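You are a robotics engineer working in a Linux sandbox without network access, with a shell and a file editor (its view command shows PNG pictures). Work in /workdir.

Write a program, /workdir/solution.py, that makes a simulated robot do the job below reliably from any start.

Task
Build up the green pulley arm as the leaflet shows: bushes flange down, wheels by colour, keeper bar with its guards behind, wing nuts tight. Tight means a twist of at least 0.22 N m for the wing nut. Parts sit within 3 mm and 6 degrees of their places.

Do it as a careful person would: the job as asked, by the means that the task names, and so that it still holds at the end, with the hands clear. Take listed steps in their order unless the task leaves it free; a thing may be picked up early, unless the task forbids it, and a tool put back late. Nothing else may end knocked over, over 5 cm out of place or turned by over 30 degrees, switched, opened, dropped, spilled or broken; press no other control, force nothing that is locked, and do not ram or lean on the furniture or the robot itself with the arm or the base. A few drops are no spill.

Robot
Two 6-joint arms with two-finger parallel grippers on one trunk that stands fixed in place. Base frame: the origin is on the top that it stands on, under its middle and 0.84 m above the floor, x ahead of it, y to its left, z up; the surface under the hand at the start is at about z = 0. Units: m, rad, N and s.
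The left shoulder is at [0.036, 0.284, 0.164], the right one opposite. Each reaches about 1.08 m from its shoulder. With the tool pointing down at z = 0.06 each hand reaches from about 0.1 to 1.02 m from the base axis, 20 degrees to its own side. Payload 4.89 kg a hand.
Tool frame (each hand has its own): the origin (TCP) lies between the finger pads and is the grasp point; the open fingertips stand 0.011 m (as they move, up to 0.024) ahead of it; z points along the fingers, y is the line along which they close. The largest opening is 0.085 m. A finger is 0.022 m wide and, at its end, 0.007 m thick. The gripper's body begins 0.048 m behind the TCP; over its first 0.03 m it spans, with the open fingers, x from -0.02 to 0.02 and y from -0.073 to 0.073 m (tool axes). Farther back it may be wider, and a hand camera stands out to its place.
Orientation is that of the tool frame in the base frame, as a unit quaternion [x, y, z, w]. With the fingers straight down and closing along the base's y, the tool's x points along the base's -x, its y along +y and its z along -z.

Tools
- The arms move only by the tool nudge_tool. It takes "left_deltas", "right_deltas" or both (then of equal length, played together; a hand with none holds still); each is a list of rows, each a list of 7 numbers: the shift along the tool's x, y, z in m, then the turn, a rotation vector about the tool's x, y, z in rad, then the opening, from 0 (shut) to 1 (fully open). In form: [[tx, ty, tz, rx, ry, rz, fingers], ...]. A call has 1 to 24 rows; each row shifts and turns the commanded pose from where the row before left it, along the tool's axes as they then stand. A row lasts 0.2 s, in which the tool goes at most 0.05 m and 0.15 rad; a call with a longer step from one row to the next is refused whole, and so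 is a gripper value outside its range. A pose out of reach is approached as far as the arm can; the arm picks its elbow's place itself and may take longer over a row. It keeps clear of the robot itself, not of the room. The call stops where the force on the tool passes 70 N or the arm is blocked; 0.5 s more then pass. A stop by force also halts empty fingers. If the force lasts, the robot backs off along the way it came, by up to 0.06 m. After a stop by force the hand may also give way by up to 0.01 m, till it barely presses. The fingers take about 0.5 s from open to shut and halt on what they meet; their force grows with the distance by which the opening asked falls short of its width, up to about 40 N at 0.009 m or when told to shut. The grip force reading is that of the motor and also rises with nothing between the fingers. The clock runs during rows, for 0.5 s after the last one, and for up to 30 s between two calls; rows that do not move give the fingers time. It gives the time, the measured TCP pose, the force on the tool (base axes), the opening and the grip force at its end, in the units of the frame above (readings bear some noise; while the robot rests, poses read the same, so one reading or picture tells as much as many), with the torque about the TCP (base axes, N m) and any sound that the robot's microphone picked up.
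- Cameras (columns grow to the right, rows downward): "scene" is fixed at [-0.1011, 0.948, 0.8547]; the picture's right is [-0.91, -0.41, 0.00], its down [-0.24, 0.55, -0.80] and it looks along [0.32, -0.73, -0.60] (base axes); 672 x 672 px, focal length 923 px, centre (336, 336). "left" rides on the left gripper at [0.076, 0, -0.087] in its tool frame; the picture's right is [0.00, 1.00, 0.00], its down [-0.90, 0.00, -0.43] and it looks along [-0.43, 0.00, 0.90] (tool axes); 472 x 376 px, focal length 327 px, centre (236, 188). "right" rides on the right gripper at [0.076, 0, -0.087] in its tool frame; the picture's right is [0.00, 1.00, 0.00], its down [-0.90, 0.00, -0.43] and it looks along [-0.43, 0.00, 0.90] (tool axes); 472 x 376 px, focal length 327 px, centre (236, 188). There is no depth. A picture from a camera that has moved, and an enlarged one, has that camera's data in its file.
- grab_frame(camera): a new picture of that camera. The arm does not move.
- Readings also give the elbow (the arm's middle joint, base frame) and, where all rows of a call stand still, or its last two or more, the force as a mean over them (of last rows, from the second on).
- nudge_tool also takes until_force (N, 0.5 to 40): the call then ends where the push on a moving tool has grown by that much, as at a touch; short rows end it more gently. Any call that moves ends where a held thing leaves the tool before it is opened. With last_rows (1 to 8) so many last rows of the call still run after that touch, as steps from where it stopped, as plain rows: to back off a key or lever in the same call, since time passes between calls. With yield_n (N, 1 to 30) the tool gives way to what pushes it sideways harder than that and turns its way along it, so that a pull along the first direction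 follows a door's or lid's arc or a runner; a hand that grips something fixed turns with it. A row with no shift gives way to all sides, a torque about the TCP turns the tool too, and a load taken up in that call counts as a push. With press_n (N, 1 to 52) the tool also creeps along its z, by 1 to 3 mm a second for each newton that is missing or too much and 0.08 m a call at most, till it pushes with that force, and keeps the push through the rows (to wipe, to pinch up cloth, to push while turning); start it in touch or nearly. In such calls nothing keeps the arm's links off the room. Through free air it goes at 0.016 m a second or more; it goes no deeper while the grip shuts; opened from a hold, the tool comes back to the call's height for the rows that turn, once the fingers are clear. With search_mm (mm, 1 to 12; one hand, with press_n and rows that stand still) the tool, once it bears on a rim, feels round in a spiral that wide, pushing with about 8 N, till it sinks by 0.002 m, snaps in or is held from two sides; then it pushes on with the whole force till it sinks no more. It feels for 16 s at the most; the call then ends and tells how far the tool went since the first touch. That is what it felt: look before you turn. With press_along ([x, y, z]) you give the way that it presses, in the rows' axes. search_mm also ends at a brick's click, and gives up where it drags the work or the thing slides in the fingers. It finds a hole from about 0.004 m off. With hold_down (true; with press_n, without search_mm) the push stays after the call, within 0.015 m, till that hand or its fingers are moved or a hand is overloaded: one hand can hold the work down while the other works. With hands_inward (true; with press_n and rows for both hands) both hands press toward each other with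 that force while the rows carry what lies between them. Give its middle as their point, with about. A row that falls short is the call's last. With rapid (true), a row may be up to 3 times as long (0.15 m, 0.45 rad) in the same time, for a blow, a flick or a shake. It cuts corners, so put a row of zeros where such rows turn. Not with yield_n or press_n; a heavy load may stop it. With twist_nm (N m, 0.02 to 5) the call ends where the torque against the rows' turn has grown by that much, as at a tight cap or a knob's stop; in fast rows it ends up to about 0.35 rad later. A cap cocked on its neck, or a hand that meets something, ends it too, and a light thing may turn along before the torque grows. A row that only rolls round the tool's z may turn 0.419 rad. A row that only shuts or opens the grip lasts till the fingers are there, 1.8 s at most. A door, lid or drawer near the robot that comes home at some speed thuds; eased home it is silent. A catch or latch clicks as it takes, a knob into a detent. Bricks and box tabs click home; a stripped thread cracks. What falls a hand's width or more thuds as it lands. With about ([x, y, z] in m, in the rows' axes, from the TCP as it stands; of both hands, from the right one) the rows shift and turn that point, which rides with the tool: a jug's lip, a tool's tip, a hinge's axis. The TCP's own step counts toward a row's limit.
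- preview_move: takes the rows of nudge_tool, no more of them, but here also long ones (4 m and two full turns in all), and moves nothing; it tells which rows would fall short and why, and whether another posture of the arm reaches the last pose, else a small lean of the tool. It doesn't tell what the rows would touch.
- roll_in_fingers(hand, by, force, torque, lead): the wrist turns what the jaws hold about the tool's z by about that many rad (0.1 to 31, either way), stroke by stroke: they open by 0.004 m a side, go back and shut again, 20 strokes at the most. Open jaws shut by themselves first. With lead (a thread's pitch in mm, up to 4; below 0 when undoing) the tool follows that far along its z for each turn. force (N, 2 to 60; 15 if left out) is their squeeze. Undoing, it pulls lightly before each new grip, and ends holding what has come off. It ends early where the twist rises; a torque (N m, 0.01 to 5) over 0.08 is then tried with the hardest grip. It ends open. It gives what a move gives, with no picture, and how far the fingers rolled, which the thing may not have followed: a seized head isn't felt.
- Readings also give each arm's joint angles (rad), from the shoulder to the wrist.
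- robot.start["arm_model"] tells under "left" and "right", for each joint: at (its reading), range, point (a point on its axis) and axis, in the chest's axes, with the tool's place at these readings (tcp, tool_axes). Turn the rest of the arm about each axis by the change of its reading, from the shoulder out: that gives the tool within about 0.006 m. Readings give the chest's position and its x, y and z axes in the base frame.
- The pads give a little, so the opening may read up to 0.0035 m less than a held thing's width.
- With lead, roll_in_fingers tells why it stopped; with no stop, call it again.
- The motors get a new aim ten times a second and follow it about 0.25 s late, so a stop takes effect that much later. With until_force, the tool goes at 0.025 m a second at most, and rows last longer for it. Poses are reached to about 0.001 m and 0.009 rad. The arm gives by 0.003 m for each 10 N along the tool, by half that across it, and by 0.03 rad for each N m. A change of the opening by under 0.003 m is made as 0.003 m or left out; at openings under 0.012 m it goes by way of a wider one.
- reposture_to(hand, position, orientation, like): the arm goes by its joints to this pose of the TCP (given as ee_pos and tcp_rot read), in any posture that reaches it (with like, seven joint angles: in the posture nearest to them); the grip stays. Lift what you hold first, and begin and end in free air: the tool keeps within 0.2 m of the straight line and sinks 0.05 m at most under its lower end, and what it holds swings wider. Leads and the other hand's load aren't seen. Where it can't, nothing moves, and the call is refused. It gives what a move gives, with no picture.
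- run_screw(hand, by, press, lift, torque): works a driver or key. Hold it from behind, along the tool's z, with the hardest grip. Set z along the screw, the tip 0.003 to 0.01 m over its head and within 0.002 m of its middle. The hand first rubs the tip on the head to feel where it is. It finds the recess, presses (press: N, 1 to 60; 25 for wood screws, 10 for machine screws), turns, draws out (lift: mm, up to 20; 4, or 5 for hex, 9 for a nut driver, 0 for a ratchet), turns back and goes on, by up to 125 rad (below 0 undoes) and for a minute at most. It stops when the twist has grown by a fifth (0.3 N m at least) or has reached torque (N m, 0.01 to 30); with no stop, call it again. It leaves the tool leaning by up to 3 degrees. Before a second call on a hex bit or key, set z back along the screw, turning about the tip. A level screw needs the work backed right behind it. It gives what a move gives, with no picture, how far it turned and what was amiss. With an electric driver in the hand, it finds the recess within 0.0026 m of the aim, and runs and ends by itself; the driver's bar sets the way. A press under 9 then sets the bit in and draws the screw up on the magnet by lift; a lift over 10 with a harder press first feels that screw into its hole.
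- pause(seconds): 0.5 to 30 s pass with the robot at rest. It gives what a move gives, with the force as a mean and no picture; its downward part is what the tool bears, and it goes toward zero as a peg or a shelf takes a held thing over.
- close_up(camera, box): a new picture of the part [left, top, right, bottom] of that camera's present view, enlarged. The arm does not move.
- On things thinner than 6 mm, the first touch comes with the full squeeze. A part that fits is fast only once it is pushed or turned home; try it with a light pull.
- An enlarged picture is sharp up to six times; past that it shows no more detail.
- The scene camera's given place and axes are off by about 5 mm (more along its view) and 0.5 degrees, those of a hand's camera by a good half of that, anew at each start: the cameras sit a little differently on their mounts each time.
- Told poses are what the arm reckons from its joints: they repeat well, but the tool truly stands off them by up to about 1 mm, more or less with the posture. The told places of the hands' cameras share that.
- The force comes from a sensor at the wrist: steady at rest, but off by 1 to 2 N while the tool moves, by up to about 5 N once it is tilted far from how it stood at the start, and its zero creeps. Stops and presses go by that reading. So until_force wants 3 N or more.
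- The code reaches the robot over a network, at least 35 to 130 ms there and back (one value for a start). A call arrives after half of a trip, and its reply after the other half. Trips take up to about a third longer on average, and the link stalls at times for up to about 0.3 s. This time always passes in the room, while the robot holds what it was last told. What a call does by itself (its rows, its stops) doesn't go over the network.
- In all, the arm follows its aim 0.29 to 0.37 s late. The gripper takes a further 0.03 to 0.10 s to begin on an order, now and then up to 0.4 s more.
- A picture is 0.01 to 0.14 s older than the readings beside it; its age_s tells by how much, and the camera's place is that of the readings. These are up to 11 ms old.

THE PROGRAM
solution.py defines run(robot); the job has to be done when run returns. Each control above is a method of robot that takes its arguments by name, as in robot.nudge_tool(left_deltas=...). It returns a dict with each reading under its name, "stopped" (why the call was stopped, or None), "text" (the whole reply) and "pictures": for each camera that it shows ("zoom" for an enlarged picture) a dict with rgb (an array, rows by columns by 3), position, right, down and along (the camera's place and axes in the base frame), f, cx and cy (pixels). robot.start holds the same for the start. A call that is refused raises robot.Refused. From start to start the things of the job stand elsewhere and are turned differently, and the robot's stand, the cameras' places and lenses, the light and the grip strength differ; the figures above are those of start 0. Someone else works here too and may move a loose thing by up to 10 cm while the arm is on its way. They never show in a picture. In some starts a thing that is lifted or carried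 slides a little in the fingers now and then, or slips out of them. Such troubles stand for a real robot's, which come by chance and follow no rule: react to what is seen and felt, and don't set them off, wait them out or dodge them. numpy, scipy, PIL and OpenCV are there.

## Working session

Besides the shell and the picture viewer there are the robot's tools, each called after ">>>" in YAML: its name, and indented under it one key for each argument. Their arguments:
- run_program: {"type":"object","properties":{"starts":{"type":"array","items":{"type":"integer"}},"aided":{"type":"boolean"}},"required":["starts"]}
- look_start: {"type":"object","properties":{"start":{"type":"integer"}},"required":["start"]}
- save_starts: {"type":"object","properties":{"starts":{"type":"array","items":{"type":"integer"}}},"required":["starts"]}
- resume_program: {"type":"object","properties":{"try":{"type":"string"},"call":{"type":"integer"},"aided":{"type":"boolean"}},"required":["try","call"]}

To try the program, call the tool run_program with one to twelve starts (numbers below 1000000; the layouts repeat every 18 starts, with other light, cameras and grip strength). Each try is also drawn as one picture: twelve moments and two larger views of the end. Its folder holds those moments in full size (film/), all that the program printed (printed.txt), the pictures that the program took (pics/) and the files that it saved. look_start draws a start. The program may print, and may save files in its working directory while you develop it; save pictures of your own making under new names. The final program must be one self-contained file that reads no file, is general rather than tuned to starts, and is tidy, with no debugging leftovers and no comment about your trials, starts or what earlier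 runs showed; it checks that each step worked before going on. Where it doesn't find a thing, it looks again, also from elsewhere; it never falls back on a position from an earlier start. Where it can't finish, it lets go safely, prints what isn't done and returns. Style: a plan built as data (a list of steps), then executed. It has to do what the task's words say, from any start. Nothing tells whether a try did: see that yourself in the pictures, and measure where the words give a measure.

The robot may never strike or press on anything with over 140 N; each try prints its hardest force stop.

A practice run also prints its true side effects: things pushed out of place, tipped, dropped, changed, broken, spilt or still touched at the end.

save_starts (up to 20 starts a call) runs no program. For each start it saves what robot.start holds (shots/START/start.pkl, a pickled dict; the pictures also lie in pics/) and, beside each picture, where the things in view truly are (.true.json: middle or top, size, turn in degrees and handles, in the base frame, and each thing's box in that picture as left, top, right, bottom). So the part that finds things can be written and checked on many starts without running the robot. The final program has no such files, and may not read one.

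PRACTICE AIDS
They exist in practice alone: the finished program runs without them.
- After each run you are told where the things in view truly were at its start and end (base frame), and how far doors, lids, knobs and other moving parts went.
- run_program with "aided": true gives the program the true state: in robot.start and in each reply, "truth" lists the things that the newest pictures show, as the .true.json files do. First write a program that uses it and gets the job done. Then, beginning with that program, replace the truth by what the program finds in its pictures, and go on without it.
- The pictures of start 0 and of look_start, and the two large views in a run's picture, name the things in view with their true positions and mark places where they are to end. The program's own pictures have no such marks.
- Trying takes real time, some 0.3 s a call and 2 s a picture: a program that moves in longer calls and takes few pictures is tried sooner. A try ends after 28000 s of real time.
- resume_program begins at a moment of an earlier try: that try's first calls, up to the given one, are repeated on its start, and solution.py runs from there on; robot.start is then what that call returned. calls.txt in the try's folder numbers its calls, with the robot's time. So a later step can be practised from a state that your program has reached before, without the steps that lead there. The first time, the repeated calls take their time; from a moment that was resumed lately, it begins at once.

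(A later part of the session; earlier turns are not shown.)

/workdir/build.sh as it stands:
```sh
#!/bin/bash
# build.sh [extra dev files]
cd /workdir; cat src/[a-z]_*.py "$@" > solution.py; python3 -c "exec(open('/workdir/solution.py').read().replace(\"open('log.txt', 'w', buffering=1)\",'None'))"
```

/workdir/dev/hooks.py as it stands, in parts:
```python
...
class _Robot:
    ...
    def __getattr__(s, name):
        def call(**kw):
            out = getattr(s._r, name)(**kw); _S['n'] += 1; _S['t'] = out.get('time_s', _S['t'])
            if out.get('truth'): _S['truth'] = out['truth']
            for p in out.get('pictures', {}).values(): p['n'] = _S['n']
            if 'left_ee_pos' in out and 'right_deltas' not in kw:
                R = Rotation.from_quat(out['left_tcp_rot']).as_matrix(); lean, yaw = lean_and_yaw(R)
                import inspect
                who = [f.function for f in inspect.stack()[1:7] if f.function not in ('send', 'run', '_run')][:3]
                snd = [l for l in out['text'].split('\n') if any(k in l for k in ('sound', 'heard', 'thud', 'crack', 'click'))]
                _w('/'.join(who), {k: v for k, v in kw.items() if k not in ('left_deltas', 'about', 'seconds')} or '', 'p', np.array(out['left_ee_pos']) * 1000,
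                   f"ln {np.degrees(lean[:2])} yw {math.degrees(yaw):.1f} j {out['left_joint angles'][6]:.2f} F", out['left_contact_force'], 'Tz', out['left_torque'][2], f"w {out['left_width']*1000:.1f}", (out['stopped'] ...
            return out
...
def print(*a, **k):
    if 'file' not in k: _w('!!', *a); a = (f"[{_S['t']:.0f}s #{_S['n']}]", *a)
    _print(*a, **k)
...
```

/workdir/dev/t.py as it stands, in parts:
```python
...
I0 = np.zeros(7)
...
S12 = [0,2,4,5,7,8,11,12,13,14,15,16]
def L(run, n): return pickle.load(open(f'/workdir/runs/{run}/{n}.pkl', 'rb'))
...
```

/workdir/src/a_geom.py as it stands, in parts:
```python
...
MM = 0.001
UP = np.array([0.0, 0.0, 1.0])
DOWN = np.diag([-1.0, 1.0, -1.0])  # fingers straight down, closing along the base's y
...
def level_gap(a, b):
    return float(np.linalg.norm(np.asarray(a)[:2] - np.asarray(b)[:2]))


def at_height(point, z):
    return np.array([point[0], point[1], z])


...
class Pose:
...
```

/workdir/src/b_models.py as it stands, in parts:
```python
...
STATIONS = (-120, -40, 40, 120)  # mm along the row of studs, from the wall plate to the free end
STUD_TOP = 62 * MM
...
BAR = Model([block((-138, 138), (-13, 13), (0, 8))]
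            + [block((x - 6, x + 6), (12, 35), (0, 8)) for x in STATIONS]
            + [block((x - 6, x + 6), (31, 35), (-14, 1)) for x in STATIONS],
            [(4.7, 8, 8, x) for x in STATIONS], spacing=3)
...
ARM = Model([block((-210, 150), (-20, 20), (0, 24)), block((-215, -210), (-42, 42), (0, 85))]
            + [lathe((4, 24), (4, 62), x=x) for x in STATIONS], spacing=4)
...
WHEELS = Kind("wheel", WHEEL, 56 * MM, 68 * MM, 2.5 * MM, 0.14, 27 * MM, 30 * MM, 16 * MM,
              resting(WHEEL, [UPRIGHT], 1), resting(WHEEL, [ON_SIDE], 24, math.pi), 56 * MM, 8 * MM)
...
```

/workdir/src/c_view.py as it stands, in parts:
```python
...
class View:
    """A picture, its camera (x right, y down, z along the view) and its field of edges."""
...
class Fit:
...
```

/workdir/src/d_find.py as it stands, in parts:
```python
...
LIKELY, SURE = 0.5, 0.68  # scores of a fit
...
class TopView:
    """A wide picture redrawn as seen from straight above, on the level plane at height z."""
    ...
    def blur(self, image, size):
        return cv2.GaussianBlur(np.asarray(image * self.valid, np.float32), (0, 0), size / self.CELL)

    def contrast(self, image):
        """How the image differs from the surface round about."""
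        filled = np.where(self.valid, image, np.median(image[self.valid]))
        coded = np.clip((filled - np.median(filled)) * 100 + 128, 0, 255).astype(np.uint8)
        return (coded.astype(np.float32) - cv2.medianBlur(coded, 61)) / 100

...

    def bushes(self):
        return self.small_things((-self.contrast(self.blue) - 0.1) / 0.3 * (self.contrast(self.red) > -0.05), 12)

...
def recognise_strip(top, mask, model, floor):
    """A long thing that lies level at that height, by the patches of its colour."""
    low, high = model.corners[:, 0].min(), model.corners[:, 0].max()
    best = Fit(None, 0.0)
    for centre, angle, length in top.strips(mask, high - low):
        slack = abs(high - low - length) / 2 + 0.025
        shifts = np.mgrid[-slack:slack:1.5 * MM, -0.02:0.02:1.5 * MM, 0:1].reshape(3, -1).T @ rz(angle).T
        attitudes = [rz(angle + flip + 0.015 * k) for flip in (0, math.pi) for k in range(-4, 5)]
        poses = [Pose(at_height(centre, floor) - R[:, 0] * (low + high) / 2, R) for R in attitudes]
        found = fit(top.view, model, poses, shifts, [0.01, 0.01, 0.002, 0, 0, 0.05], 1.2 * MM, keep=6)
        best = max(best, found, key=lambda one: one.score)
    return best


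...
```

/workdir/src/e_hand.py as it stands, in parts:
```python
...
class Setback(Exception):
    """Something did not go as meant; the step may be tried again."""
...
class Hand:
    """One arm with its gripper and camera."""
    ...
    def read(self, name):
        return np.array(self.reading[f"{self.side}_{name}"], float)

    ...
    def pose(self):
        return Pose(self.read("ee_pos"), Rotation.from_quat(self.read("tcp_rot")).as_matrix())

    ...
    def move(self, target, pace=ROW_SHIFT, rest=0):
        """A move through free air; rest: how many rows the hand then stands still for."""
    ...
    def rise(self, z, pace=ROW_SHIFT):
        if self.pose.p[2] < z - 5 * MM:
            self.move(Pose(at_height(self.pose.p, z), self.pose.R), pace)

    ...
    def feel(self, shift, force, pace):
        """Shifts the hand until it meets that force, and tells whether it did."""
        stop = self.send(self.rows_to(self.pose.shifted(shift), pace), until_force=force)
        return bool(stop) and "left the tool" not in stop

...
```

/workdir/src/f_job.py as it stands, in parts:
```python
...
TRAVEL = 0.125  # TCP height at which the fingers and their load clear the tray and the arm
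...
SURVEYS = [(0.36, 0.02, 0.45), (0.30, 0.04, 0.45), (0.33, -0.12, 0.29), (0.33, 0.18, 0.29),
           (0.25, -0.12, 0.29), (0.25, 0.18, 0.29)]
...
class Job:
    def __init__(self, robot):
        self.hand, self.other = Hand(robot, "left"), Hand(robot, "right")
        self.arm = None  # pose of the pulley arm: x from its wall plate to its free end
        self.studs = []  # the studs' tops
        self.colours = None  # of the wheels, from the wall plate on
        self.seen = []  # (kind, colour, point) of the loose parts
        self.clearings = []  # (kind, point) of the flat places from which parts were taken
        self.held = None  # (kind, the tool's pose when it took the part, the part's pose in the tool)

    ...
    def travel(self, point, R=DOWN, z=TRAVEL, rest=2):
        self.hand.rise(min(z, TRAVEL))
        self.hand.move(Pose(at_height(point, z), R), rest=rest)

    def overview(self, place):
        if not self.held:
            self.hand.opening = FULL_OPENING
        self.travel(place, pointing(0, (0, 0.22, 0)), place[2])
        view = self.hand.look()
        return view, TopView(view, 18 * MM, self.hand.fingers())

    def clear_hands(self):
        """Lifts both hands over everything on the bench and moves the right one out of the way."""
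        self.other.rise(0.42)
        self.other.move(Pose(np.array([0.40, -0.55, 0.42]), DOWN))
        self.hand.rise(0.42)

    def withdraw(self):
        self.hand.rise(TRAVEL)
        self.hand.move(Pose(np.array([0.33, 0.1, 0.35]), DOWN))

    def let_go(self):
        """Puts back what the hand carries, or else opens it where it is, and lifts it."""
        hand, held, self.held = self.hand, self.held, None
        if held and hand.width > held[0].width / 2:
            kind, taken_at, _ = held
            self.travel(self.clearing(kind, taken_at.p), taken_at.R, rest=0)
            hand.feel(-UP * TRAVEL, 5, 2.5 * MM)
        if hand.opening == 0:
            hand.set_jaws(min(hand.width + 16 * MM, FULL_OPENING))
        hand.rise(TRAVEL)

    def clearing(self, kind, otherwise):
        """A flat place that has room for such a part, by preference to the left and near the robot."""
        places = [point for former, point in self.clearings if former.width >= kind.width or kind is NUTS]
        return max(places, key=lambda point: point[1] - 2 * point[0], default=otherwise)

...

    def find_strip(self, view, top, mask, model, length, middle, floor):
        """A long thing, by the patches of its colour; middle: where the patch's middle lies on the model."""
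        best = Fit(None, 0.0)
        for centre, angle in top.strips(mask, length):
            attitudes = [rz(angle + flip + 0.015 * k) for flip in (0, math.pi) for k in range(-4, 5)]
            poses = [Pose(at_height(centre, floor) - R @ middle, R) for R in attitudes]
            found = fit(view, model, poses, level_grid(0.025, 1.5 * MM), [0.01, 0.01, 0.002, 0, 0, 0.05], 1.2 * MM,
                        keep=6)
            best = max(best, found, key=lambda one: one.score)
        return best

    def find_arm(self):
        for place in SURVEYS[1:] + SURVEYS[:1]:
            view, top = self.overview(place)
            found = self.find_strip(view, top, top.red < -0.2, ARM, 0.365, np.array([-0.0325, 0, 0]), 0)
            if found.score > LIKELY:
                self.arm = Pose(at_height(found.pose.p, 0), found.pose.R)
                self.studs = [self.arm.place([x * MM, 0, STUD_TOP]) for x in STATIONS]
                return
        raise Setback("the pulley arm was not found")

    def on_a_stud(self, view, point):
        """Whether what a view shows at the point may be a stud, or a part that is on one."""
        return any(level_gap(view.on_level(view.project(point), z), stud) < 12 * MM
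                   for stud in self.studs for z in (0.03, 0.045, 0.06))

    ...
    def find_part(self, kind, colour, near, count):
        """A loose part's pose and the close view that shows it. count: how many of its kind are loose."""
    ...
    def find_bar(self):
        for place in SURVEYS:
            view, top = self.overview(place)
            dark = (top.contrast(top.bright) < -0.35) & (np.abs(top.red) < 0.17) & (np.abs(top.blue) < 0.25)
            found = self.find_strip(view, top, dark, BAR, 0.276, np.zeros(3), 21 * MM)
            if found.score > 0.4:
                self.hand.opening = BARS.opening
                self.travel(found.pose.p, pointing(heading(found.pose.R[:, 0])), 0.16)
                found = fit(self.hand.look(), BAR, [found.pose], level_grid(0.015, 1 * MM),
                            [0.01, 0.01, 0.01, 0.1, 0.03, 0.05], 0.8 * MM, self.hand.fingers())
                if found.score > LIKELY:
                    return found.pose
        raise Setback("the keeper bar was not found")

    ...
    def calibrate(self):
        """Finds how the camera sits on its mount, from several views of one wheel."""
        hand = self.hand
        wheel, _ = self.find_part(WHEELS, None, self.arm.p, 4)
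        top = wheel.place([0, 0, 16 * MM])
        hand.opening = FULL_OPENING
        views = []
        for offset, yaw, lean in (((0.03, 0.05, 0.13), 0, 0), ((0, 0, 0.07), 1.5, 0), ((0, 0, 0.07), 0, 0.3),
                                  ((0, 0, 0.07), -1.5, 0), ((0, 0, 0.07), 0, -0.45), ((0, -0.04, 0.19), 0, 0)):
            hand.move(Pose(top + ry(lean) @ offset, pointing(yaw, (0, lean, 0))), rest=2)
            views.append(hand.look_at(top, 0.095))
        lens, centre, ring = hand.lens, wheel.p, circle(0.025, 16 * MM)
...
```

View /workdir/view/a.png

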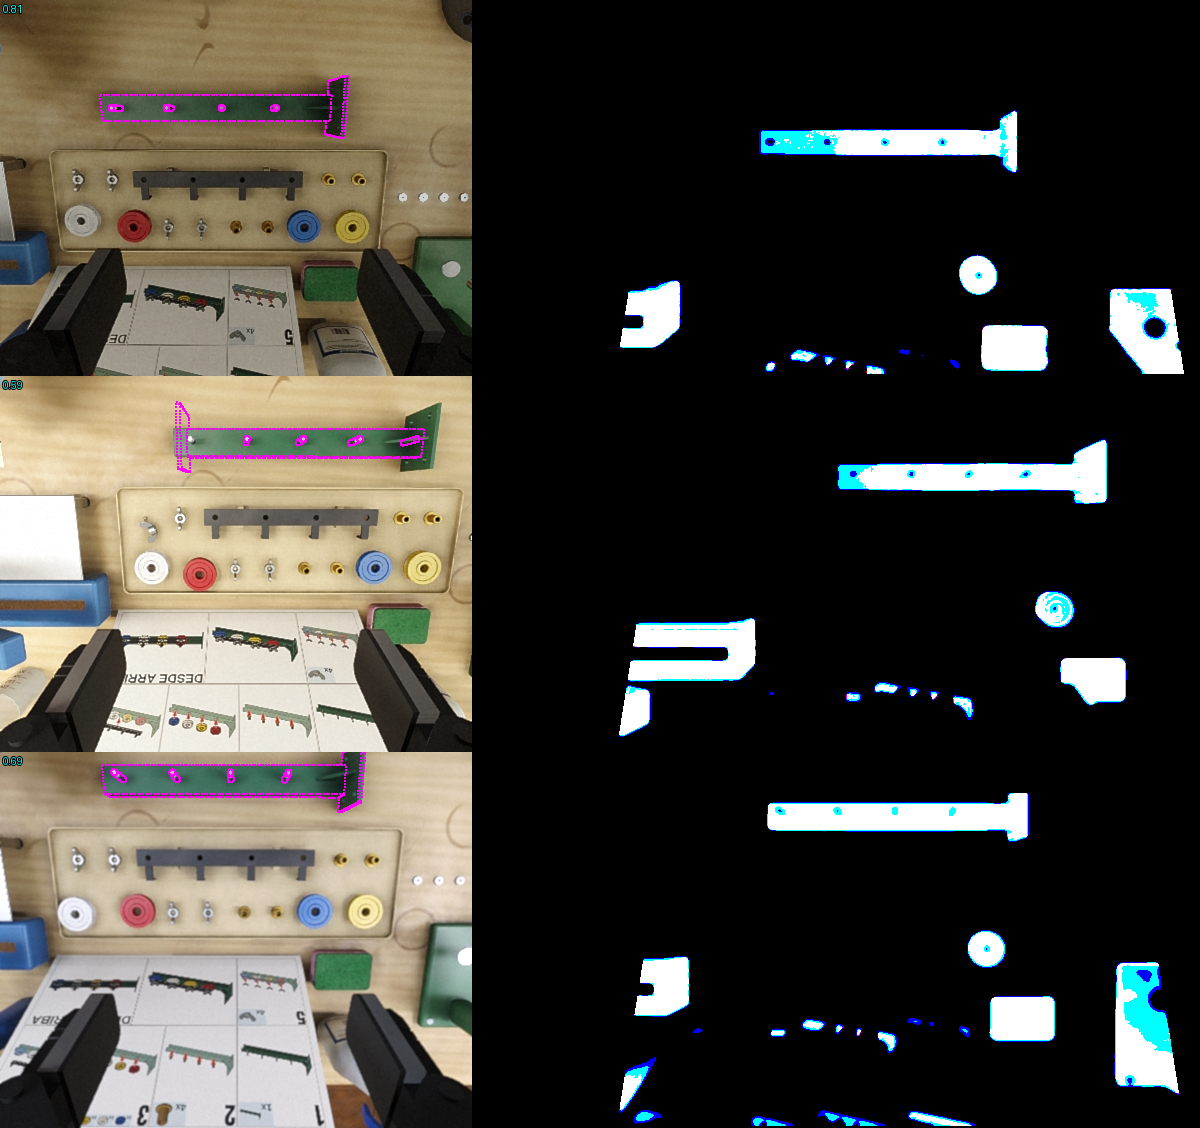

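```bash
cd /workdir && python3 - <<'E'
def sub(f, a, b):
    s=open(f).read()
    assert a in s, (f,a)
    open(f,'w').write(s.replace(a,b,1))
def cut(f, a, b, new):
    s=open(f).read(); i=s.index(a); j=s.index(b,i)
    open(f,'w').write(s[:i]+new+s[j:])
sub('src/d_find.py','/ 2 + 0.025','/ 2 + 0.045')
sub('src/d_find.py','''    def bushes(self):''','''    def green(self):
        return self.blur(self.red, 3 * MM) < -0.1

    def black(self):
        return (self.contrast(self.bright) < -0.35) & (np.abs(self.red) < 0.17) & (np.abs(self.blue) < 0.25)

    def bushes(self):''')
J='src/f_job.py'
sub(J,'Hand(robot, "left"), Hand(robot, "right")','Hand(robot, "right"), Hand(robot, "left")')
sub(J,'''        self.held = None  # (kind''','''        self.begun = False  # whether the present step has been tried before
        self.rest_twist = 0.0
        self.held = None  # (kind''')
sub(J,'''moves the right one out of the way."""
        self.other.rise(0.42)
        self.other.move(Pose(np.array([0.40, -0.55, 0.42]), DOWN))''','''moves the idle one out of the way."""
        self.other.rise(0.55)
        self.other.move(Pose(np.array([0.45, 0.55, 0.55]), DOWN))''')
sub(J,'np.array([0.33, 0.1, 0.35])','np.array([0.35, -0.1, 0.35])')
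sub(J,'''            self.travel(self.clearing(kind, taken_at.p), taken_at.R, rest=0)
            hand.feel(-UP * TRAVEL, 5, 2.5 * MM)
''','''            self.travel(taken_at.p, taken_at.R, rest=0)
            hand.feel(-UP * TRAVEL, 5, 2.5 * MM)
            self.clearings = [place for place in self.clearings if level_gap(place[1], taken_at.p) > 0.02]
''')
cut(J,'    def find_strip(','    def on_a_stud(','''    def find_arm(self):
        best = Fit(None, 0.0)
        for place in SURVEYS[1:] + SURVEYS[:1]:
            _, top = self.overview(place)
            best = max(best, recognise_strip(top, top.green(), ARM, 0), key=lambda one: one.score)
            if best.score > SURE:
                break
        if best.score < LIKELY:
            raise Setback("the pulley arm was not found")
        self.arm = Pose(at_height(best.pose.p, 0), best.pose.R)
        self.studs = [self.arm.place([x * MM, 0, STUD_TOP]) for x in STATIONS]

''')
cut(J,'            view, top = self.overview(place)\n            dark','            if found.score > 0.4:','''            _, top = self.overview(place)
            found = recognise_strip(top, top.black(), BAR, 21 * MM)
''')
sub(J,'self.find_part(WHEELS, None, self.arm.p, 4)','self.find_part(WHEELS, None, self.arm.p + [0, 0.1, 0], 4)')
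sub(J,'max(places, key=lambda point: point[1] - 2 * point[0], default=otherwise)','max(places, key=lambda point: point[1] - 2 * point[0], default=otherwise)')
# hooks: right hand
s=open('dev/hooks.py').read()
s=s.replace("'left_ee_pos' in out and 'right_deltas' not in kw","'right_ee_pos' in out and 'left_deltas' not in kw").replace("out['left_","out['right_").replace("('left_deltas', 'about'","('right_deltas', 'about'")
open('dev/hooks.py','w').write(s)
E
cat > dev/v8.py <<'E'
exec(open('/workdir/dev/t.py').read())
for s in S12:
    d=L(f'012_start{s}','survey'); v=View(d['pic'],I0); top=TopView(v,0.018,())
    t=time.time(); f=recognise_strip(top,top.green(),ARM,0)
    g=recognise_strip(top,top.black(),BAR,0.021); print(s,round(f.score,2),f.pose and f.pose.p,'  bar',round(g.score,2),g.pose and g.pose.p, time.time()-t)
E
python3 dev/v8.py; ./build.sh dev/hooks.py
```

```text
0 0.83 [ 0.232 -0.028 -0.004]   bar 0.8 [0.344 0.014 0.019] 3.509488105773926
2 0.81 [ 0.232  0.023 -0.001]   bar 0.72 [0.343 0.055 0.021] 3.5321879386901855
4 0.82 [ 0.232  0.02  -0.001]   bar 0.78 [0.345 0.052 0.02 ] 3.821763515472412
5 0.83 [ 0.231 -0.027 -0.   ]   bar 0.76 [0.344 0.004 0.021] 2.0928564071655273
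7 0.77 [ 0.233 -0.027  0.002]   bar 0.8 [0.346 0.004 0.024] 2.0937132835388184
8 0.82 [ 0.182 -0.03   0.003]   bar 0.78 [0.296 0.002 0.024] 2.081618070602417
11 0.79 [ 0.232 -0.076 -0.002]   bar 0.78 [ 0.345 -0.043  0.02 ] 2.00862717628479
12 0.85 [ 0.229 -0.078 -0.002]   bar 0.78 [ 0.342 -0.046  0.02 ] 3.341982364654541
13 0.69 [ 0.179 -0.028 -0.001]   bar 0.77 [0.293 0.004 0.02 ] 2.106006145477295
14 0.83 [ 0.236  0.075 -0.   ]   bar 0.77 [0.348 0.106 0.021] 2.0687777996063232
15 0.74 [ 0.181 -0.029 -0.001]   bar 0.77 [0.294 0.004 0.021] 3.055227279663086
16 0.81 [ 0.236 -0.022 -0.   ]   bar 0.79 [0.349 0.01  0.022] 2.0717010498046875
```

>>> run_program:
  starts: [0,1,4,8,11,14]
  aided: true

```text
start 0: the program ran to its end; ended at 1114 s after 719 calls; force stops 2, the hardest at 123 N; side effects: none; picture: runs/015_start0/film.png
truly, at the start (base frame, m): green pulley arm middle [0.232, 0.006, 0.043], turned -90.0 degrees; brass bush middle [0.346, 0.25, 0.015], turned -90.0 degrees; red pulley wheel middle [0.428, -0.131, 0.012], turned -90.0 degrees; brass bush middle [0.346, 0.2, 0.015], turned -90.0 degrees; yellow pulley wheel middle [0.428, 0.243, 0.012], turned -90.0 degrees; brass bush middle [0.431, 0.1, 0.015], turned -90.0 degrees; white pulley wheel middle [0.425, -0.204, 0.012], turned -100.0 degrees; brass bush middle [0.431, 0.045, 0.015], turned -90.0 degrees; blue pulley wheel middle [0.428, 0.161, 0.012], turned -90.0 degrees; black keeper bar middle [0.354, 0.015, 0.018], turned -90.0 degrees; wing nut middle [0.431, -0.015, 0.015], turned -180.0 degrees; wing nut middle [0.431, -0.073, 0.015], turned -180.0 degrees; wing nut middle [0.346, -0.163, 0.015], turned -180.0 degrees; wing nut middle [0.347, -0.221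, 0.015], turned -180.0 degrees; lid middle [0.614, -0.346, 0.18], turned 105.0 degrees; lid middle [0.688, -0.337, 0.17], turned 94.0 degrees
truly, at the end (base frame, m): green pulley arm middle [0.228, 0.007, 0.043], turned -98.0 degrees; red pulley wheel middle [0.239, 0.094, 0.035], turned -127.0 degrees; yellow pulley wheel middle [0.23, 0.015, 0.035], turned -127.0 degrees; brass bush middle [0.218, -0.064, 0.035], turned -157.0 degrees; white pulley wheel middle [0.218, -0.064, 0.035], turned -109.0 degrees; blue pulley wheel middle [0.207, -0.143, 0.035], turned -98.0 degrees; black keeper bar middle [0.234, -0.026, 0.043], turned -98.0 degrees; wing nut middle [0.24, 0.093, 0.064], turned -152.0 degrees; wing nut middle [0.44, -0.07, 0.017], turned 169.0 degrees; wing nut middle [0.348, -0.219, 0.015], turned -180.0 degrees; stud press lever middle [0.456, 0.41, 0.322], turned to -0.0 degrees (shut 0.0, open 38.0); pulley arm leaflet middle [0.605, -0.078, 0.133], turned -90.0 degrees; long beige tray middle [0.388, 0.016, 0.011], turned -90.0 degrees; lid middle [0.614, -0.346, 0.18], turned 105.0 degrees; laundry scale pan middle [0.37, 0.73, 0.195], slid to 0.0003 (shut 0.0, open 0.03); bag sealer arm middle [0.48, -0.457, 0.159], turned to -0.0 degrees (shut 0.0, open 24.0)
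truly, parts that move: stud press lever turns from 0 (shut) to 38 (open) degrees: -0 at the start, -0 to -0 on the way, -0 at the end; laundry scale pan slides from 0 (shut) to 30 (open) mm: 0.3 at the start, 0.3 to 0.3 on the way, 0.3 at the end; spray bottle trigger turns from 0 (shut) to 20 (open) degrees: -0 at the start, -0 to -0 on the way, -0 at the end; stud press ram slides from 0 (shut) to 46 (open) mm: -0 at the start, -0 to -0 on the way, -0 at the end; bag sealer arm turns from 0 (shut) to 24 (open) degrees: -0 at the start, -0 to -0 on the way, -0 at the end
[802s #547] screw the wing nut tight on stud 3: the pulley arm was not found
[857s #578] screw the wing nut tight on stud 3: the pulley arm was not found
[916s #613] screw the wing nut tight on stud 3: the pulley arm was not found
[973s #644] screw the wing nut tight on stud 3: the pulley arm was not found
[1039s #682] screw the wing nut tight on stud 3: the pulley arm was not found
[1097s #713] screw the wing nut tight on stud 3: the pulley arm was not found
[1114s #719] Not done: screw the wing nut tight on stud 3; screw the wing nut tight on stud 4; take the hand away
time 1114.1 cpu 81

start 1: the program ran to its end; ended at 1170 s after 747 calls; force stops 0; side effects: none; picture: runs/015_start1/film.png
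truly, at the start (base frame, m): green pulley arm middle [0.232, 0.055, 0.043], turned -90.0 degrees; brass bush middle [0.348, 0.29, 0.015], turned -90.0 degrees; red pulley wheel middle [0.43, -0.091, 0.012], turned -90.0 degrees; brass bush middle [0.348, 0.24, 0.015], turned -90.0 degrees; yellow pulley wheel middle [0.43, 0.283, 0.012], turned -90.0 degrees; brass bush middle [0.433, 0.14, 0.015], turned -90.0 degrees; white pulley wheel middle [0.43, -0.173, 0.012], turned -90.0 degrees; brass bush middle [0.433, 0.085, 0.015], turned -90.0 degrees; blue pulley wheel middle [0.43, 0.201, 0.012], turned -90.0 degrees; black keeper bar middle [0.356, 0.055, 0.018], turned -90.0 degrees; wing nut middle [0.433, 0.025, 0.015], turned 180.0 degrees; wing nut middle [0.433, -0.033, 0.015], turned 180.0 degrees; wing nut middle [0.334, -0.136, 0.013], turned 148.0 degrees; wing nut middle [0.348, -0.181, 0.015], turned 180.0 degrees; lid middle [0.573, -0.306, 0.18], turned 92.0 degrees; spray bottle trigger middle [0.65, 0.233, 0.225], turned to -0.0 degrees (shut 0.0, open 20.0)
truly, at the end (base frame, m): green pulley arm middle [0.228, 0.054, 0.043], turned -94.0 degrees; red pulley wheel middle [0.234, 0.141, 0.035], turned -124.0 degrees; yellow pulley wheel middle [0.228, 0.061, 0.035], turned -124.0 degrees; brass bush middle [0.224, -0.018, 0.035], turned -95.0 degrees; white pulley wheel middle [0.224, -0.018, 0.035], turned -64.0 degrees; brass bush middle [0.229, 0.061, 0.035], turned -100.0 degrees; blue pulley wheel middle [0.218, -0.098, 0.035], turned -94.0 degrees; black keeper bar middle [0.237, 0.021, 0.043], turned -94.0 degrees; wing nut middle [0.235, 0.141, 0.064], turned -142.0 degrees; wing nut middle [0.433, -0.034, 0.015], turned -180.0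 degrees; wing nut middle [0.229, 0.061, 0.064], turned -158.0 degrees; wing nut middle [0.347, -0.18, 0.015], turned -178.0 degrees; lid middle [0.573, -0.306, 0.18], turned 92.0 degrees; long beige tray middle [0.388, 0.055, 0.011], turned -90.0 degrees; bag sealer arm middle [0.48, -0.408, 0.159], turned to -0.0 degrees (shut 0.0, open 24.0); pulley arm leaflet middle [0.647, -0.028, 0.133], turned -92.0 degrees
truly, parts that move: spray bottle trigger turns from 0 (shut) to 20 (open) degrees: -0 at the start, -0 to -0 on the way, -0 at the end; bag sealer arm turns from 0 (shut) to 24 (open) degrees: -0 at the start, -0 to -0 on the way, -0 at the end
[831s #571] screw the wing nut tight on stud 3: the pulley arm was not found
[888s #602] screw the wing nut tight on stud 3: the pulley arm was not found
[957s #640] screw the wing nut tight on stud 3: the pulley arm was not found
[1017s #671] screw the wing nut tight on stud 3: the pulley arm was not found
[1089s #710] screw the wing nut tight on stud 3: the pulley arm was not found
[1149s #741] screw the wing nut tight on stud 3: the pulley arm was not found
[1170s #747] Not done: screw the wing nut tight on stud 3; screw the wing nut tight on stud 4; take the hand away
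time 1170.1 cpu 122

start 4: the program ran to its end; ended at 1364 s after 837 calls; force stops 0; side effects: none; picture: runs/015_start4/film.png
truly, at the start (base frame, m): green pulley arm middle [0.232, 0.056, 0.043], turned -90.0 degrees; brass bush middle [0.348, 0.29, 0.015], turned -90.0 degrees; red pulley wheel middle [0.43, -0.091, 0.012], turned -90.0 degrees; brass bush middle [0.348, 0.24, 0.015], turned -90.0 degrees; yellow pulley wheel middle [0.43, 0.283, 0.012], turned -90.0 degrees; brass bush middle [0.433, 0.14, 0.015], turned -90.0 degrees; white pulley wheel middle [0.43, -0.173, 0.012], turned -90.0 degrees; brass bush middle [0.433, 0.085, 0.015], turned -90.0 degrees; blue pulley wheel middle [0.43, 0.201, 0.012], turned -90.0 degrees; black keeper bar middle [0.356, 0.055, 0.018], turned -90.0 degrees; wing nut middle [0.433, 0.025, 0.015], turned -180.0 degrees; wing nut middle [0.433, -0.033, 0.015], turned -180.0 degrees; wing nut middle [0.348, -0.123, 0.015], turned -180.0 degrees; wing nut middle [0.331, -0.167, 0.012], turned 126.0 degrees; lid middle [0.628, -0.301, 0.18], turned 105.0 degrees; lid middle [0.701, -0.291, 0.17], turned 93.0 degrees
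truly, at the end (base frame, m): green pulley arm middle [0.233, 0.053, 0.043], turned -98.0 degrees; red pulley wheel middle [0.245, 0.14, 0.035], turned -127.0 degrees; yellow pulley wheel middle [0.234, 0.06, 0.035], turned -68.0 degrees; white pulley wheel middle [0.224, -0.018, 0.035], turned -67.0 degrees; blue pulley wheel middle [0.212, -0.098, 0.035], turned -98.0 degrees; black keeper bar middle [0.239, 0.02, 0.043], turned -98.0 degrees; wing nut middle [0.245, 0.14, 0.064], turned -146.0 degrees; wing nut middle [0.433, -0.031, 0.015], turned 179.0 degrees; wing nut middle [0.234, 0.061, 0.064], turned -138.0 degrees; wing nut middle [0.223, -0.018, 0.064], turned -157.0 degrees; stud press lever middle [0.456, 0.46, 0.322], turned to -0.0 degrees (shut 0.0, open 38.0); pulley arm leaflet middle [0.605, -0.028, 0.133], turned -90.0 degrees; lid middle [0.628, -0.301, 0.18], turned 105.0 degrees; long beige tray middle [0.389, 0.058, 0.011], turned -90.0 degrees; bag sealer arm middle [0.48, -0.407, 0.159], turned to -0.0 degrees (shut 0.0, open 24.0); stud press ram middle [0.505, 0.46, 0.146], slid to -0.0 (shut 0.0, open 0.046)
truly, parts that move: stud press lever turns from 0 (shut) to 38 (open) degrees: -0 at the start, -0 to -0 on the way, -0 at the end; stud press ram slides from 0 (shut) to 46 (open) mm: -0 at the start, -0 to -0 on the way, -0 at the end; spray bottle trigger turns from 0 (shut) to 20 (open) degrees: -0 at the start, -0 to -0 on the way, -0 at the end; bag sealer arm turns from 0 (shut) to 24 (open) degrees: -0 at the start, -0 to -0 on the way, -0 at the end
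[1003s #648] screw the wing nut tight on stud 4: the pulley arm was not found
[1071s #684] screw the wing nut tight on stud 4: the pulley arm was not found
[1138s #720] screw the wing nut tight on stud 4: the pulley arm was not found
[1208s #758] screw the wing nut tight on stud 4: the pulley arm was not found
[1277s #795] screw the wing nut tight on stud 4: the pulley arm was not found
[1344s #831] screw the wing nut tight on stud 4: the pulley arm was not found
[1364s #837] Not done: screw the wing nut tight on stud 4; take the hand away
time 1363.5 cpu 124

start 8: the program ran to its end; ended at 240 s after 204 calls; force stops 0; side effects: none; picture: runs/015_start8/film.png
truly, at the start (base frame, m): green pulley arm middle [0.182, 0.006, 0.043], turned -90.0 degrees; brass bush middle [0.298, 0.24, 0.015], turned -90.0 degrees; red pulley wheel middle [0.38, -0.141, 0.012], turned -90.0 degrees; brass bush middle [0.298, 0.19, 0.015], turned -90.0 degrees; yellow pulley wheel middle [0.38, 0.233, 0.012], turned -90.0 degrees; brass bush middle [0.383, 0.09, 0.015], turned -90.0 degrees; white pulley wheel middle [0.38, -0.223, 0.012], turned -90.0 degrees; brass bush middle [0.383, 0.035, 0.015], turned -90.0 degrees; blue pulley wheel middle [0.38, 0.151, 0.012], turned -90.0 degrees; black keeper bar middle [0.306, 0.005, 0.018], turned -90.0 degrees; wing nut middle [0.383, -0.025, 0.015], turned -180.0 degrees; wing nut middle [0.383, -0.083, 0.015], turned -180.0 degrees; wing nut middle [0.298, -0.173, 0.015], turned -180.0 degrees; wing nut middle [0.31, -0.235, 0.013], turned -126.0 degrees; spray bottle trigger middle [0.6, 0.184, 0.225], turned to -0.0 degrees (shut 0.0, open 20.0); lid middle [0.527, -0.343, 0.18], turned 95.0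 degrees
truly, at the end (base frame, m): green pulley arm middle [0.182, 0.006, 0.043], turned -90.0 degrees; brass bush middle [0.298, 0.24, 0.015], turned -90.0 degrees; red pulley wheel middle [0.38, -0.141, 0.012], turned -90.0 degrees; brass bush middle [0.181, 0.093, 0.035], turned -90.0 degrees; yellow pulley wheel middle [0.38, 0.233, 0.012], turned -90.0 degrees; brass bush middle [0.182, -0.066, 0.035], turned -90.0 degrees; white pulley wheel middle [0.38, -0.223, 0.012], turned -90.0 degrees; brass bush middle [0.181, 0.013, 0.035], turned -90.0 degrees; blue pulley wheel middle [0.38, 0.151, 0.012], turned -90.0 degrees; black keeper bar middle [0.306, 0.005, 0.018], turned -90.0 degrees; wing nut middle [0.383, -0.025, 0.015], turned -180.0 degrees; wing nut middle [0.383, -0.083, 0.015], turned -180.0 degrees; wing nut middle [0.298, -0.173, 0.015], turned -180.0 degrees; wing nut middle [0.308, -0.237, 0.012], turned -126.0 degrees; stud press lever middle [0.406, 0.41, 0.322], turned to -0.0 degrees (shut 0.0, open 38.0); pulley arm leaflet middle [0.555, -0.078, 0.133], turned -90.0 degrees
truly, parts that move: spray bottle trigger turns from 0 (shut) to 20 (open) degrees: -0 at the start, -0 to -0 on the way, -0 at the end; stud press lever turns from 0 (shut) to 38 (open) degrees: -0 at the start, -0 to -0 on the way, -0 at the end
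[173s #148] fit the bush on stud 4: the right hand did not get through: out of reach
[186s #159] fit the bush on stud 4: the right hand did not get through: out of reach
[199s #170] fit the bush on stud 4: the right hand did not get through: out of reach
[212s #181] fit the bush on stud 4: the right hand did not get through: out of reach
[225s #192] fit the bush on stud 4: the right hand did not get through: out of reach
[238s #203] fit the bush on stud 4: the right hand did not get through: out of reach
[240s #204] Not done: fit the bush on stud 4; fit the wheel on stud 1; fit the wheel on stud 2; fit the wheel on stud 3; fit the wheel on stud 4; fit the keeper bar; screw the wing nut tight on stud 1; screw the wing nut tight on stud 2; screw the wing nut tight on stud 3; screw the wing nut tight on stud 4; take the hand away
time 240.2 cpu 17

start 11: the program ran to its end; ended at 898 s after 662 calls; force stops 0; side effects: none; picture: runs/015_start11/film.png
truly, at the start (base frame, m): green pulley arm middle [0.232, -0.044, 0.043], turned -90.0 degrees; red pulley wheel middle [0.43, -0.191, 0.012], turned -90.0 degrees; brass bush middle [0.348, 0.14, 0.015], turned -90.0 degrees; yellow pulley wheel middle [0.43, 0.183, 0.012], turned -90.0 degrees; brass bush middle [0.433, 0.04, 0.015], turned -90.0 degrees; white pulley wheel middle [0.43, -0.273, 0.012], turned -90.0 degrees; brass bush middle [0.433, -0.015, 0.015], turned -90.0 degrees; blue pulley wheel middle [0.43, 0.101, 0.012], turned -90.0 degrees; black keeper bar middle [0.356, -0.045, 0.018], turned -90.0 degrees; wing nut middle [0.433, -0.075, 0.015], turned -180.0 degrees; wing nut middle [0.433, -0.133, 0.015], turned -180.0 degrees; wing nut middle [0.348, -0.223,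 0.015], turned -180.0 degrees; wing nut middle [0.348, -0.281, 0.015], turned -180.0 degrees; spray bottle trigger middle [0.65, 0.134, 0.225], turned to -0.0 degrees (shut 0.0, open 20.0); lid middle [0.61, -0.403, 0.18], turned 98.0 degrees; bag sealer arm middle [0.48, -0.507, 0.159], turned to -0.0 degrees (shut 0.0, open 24.0)
truly, at the end (base frame, m): green pulley arm middle [0.194, -0.036, 0.043], turned -115.0 degrees; red pulley wheel middle [0.232, 0.044, 0.035], turned -135.0 degrees; yellow pulley wheel middle [0.198, -0.029, 0.035], turned -145.0 degrees; brass bush middle [0.164, -0.101, 0.035], turned -115.0 degrees; white pulley wheel middle [0.165, -0.101, 0.035], turned -145.0 degrees; brass bush middle [0.198, -0.029, 0.035], turned -116.0 degrees; blue pulley wheel middle [0.131, -0.175, 0.035], turned -115.0 degrees; black keeper bar middle [0.191, -0.069, 0.043], turned -115.0 degrees; wing nut middle [0.231, 0.043, 0.064], turned 165.0 degrees; wing nut middle [0.441, -0.136, 0.015], turned 173.0 degrees; wing nut middle [0.354, -0.223, 0.015], turned -165.0 degrees; wing nut middle [0.352, -0.281, 0.015], turned -167.0 degrees; long beige tray middle [0.397, -0.046, 0.011], turned -91.0 degrees; pulley arm leaflet middle [0.605, -0.128, 0.133], turned -90.0 degrees; spray bottle trigger middle [0.65, 0.134, 0.225], turned to -0.0 degrees (shut 0.0, open 20.0); lid middle [0.61, -0.403, 0.18], turned 98.0 degrees
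truly, parts that move: spray bottle trigger turns from 0 (shut) to 20 (open) degrees: -0 at the start, -0 to -0 on the way, -0 at the end; bag sealer arm turns from 0 (shut) to 24 (open) degrees: -0 at the start, -0 to -0 on the way, -0 at the end; stud press ram slides from 0 (shut) to 46 (open) mm: -0 at the start, -0 to -0 on the way, -0 at the end
[630s #496] screw the wing nut tight on stud 2: the pulley arm was not found
[678s #527] screw the wing nut tight on stud 2: the pulley arm was not found
[726s #558] screw the wing nut tight on stud 2: the pulley arm was not found
[782s #594] screw the wing nut tight on stud 2: the pulley arm was not found
[832s #625] screw the wing nut tight on stud 2: the pulley arm was not found
[880s #656] screw the wing nut tight on stud 2: the pulley arm was not found
[898s #662] Not done: screw the wing nut tight on stud 2; screw the wing nut tight on stud 3; screw the wing nut tight on stud 4; take the hand away
time 897.7 cpu 57

start 14: the program ran to its end; ended at 778 s after 546 calls; force stops 0; side effects: none; picture: runs/015_start14/film.png
truly, at the start (base frame, m): green pulley arm middle [0.232, 0.106, 0.043], turned -90.0 degrees; brass bush middle [0.348, 0.34, 0.015], turned -90.0 degrees; red pulley wheel middle [0.442, -0.043, 0.012], turned 164.0 degrees; brass bush middle [0.348, 0.29, 0.015], turned -90.0 degrees; yellow pulley wheel middle [0.43, 0.333, 0.012], turned -90.0 degrees; brass bush middle [0.433, 0.19, 0.015], turned -90.0 degrees; white pulley wheel middle [0.43, -0.123, 0.012], turned -90.0 degrees; brass bush middle [0.433, 0.135, 0.015], turned -90.0 degrees; blue pulley wheel middle [0.43, 0.251, 0.012], turned -90.0 degrees; black keeper bar middle [0.356, 0.105, 0.018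], turned -90.0 degrees; wing nut middle [0.433, 0.075, 0.015], turned -180.0 degrees; wing nut middle [0.433, 0.017, 0.015], turned -180.0 degrees; wing nut middle [0.348, -0.073, 0.015], turned -180.0 degrees; wing nut middle [0.369, -0.124, 0.012], turned 19.0 degrees; spray bottle trigger middle [0.65, 0.284, 0.225], turned to -0.0 degrees (shut 0.0, open 20.0); stud press lever middle [0.456, 0.51, 0.322], turned to -0.0 degrees (shut 0.0, open 38.0)
truly, at the end (base frame, m): green pulley arm middle [0.23, 0.105, 0.043], turned -90.0 degrees; red pulley wheel middle [0.23, 0.193, 0.035], turned 179.0 degrees; yellow pulley wheel middle [0.229, 0.113, 0.035], turned -60.0 degrees; white pulley wheel middle [0.229, 0.033, 0.035], turned -60.0 degrees; blue pulley wheel middle [0.228, -0.048, 0.035], turned -32.0 degrees; black keeper bar middle [0.24, 0.073, 0.043], turned -90.0 degrees; wing nut middle [0.438, 0.086, 0.015], turned 177.0 degrees; wing nut middle [0.44, 0.026, 0.015], turned -177.0 degrees; wing nut middle [0.355, -0.063, 0.015], turned -179.0 degrees; wing nut middle [0.337, 0.31, 0.011], turned 143.0 degrees; stud press lever middle [0.456, 0.51, 0.322], turned to -0.0 degrees (shut 0.0, open 38.0); bag sealer arm middle [0.48, -0.357, 0.159], turned to -0.0 degrees (shut 0.0, open 24.0); pulley arm leaflet middle [0.605, 0.022, 0.133], turned -90.0 degrees; stud press ram middle [0.505, 0.51, 0.146], slid to -0.0 (shut 0.0, open 0.046); long beige tray middle [0.393, 0.114, 0.011], turned -89.0 degrees; hand wash bottle middle [0.629, -0.244, 0.094], turned 105.0 degrees
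truly, parts that move: spray bottle trigger turns from 0 (shut) to 20 (open) degrees: -0 at the start, -0 to -0 on the way, -0 at the end; stud press lever turns from 0 (shut) to 38 (open) degrees: -0 at the start, -0 to -0 on the way, -0 at the end; stud press ram slides from 0 (shut) to 46 (open) mm: -0 at the start, -0 to -0 on the way, -0 at the end; bag sealer arm turns from 0 (shut) to 24 (open) degrees: -0 at the start, -0 to -0 on the way, -0 at the end
[334s #273] fit the wheel on stud 4: the fingers did not close on the wheel
[459s #368] screw the wing nut tight on stud 1: the right hand did not get through: out of reach
[504s #394] screw the wing nut tight on stud 1: the right hand did not get through: out of reach
[550s #420] screw the wing nut tight on stud 1: the right hand did not get through: out of reach
[668s #487] screw the wing nut tight on stud 1: the right hand did not get through: out of reach
[714s #513] screw the wing nut tight on stud 1: the right hand did not get through: out of reach
[758s #539] screw the wing nut tight on stud 1: the right hand did not get through: out of reach
[778s #546] Not done: screw the wing nut tight on stud 1; screw the wing nut tight on stud 2; screw the wing nut tight on stud 3; screw the wing nut tight on stud 4; take the hand away
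time 778.4 cpu 43
```

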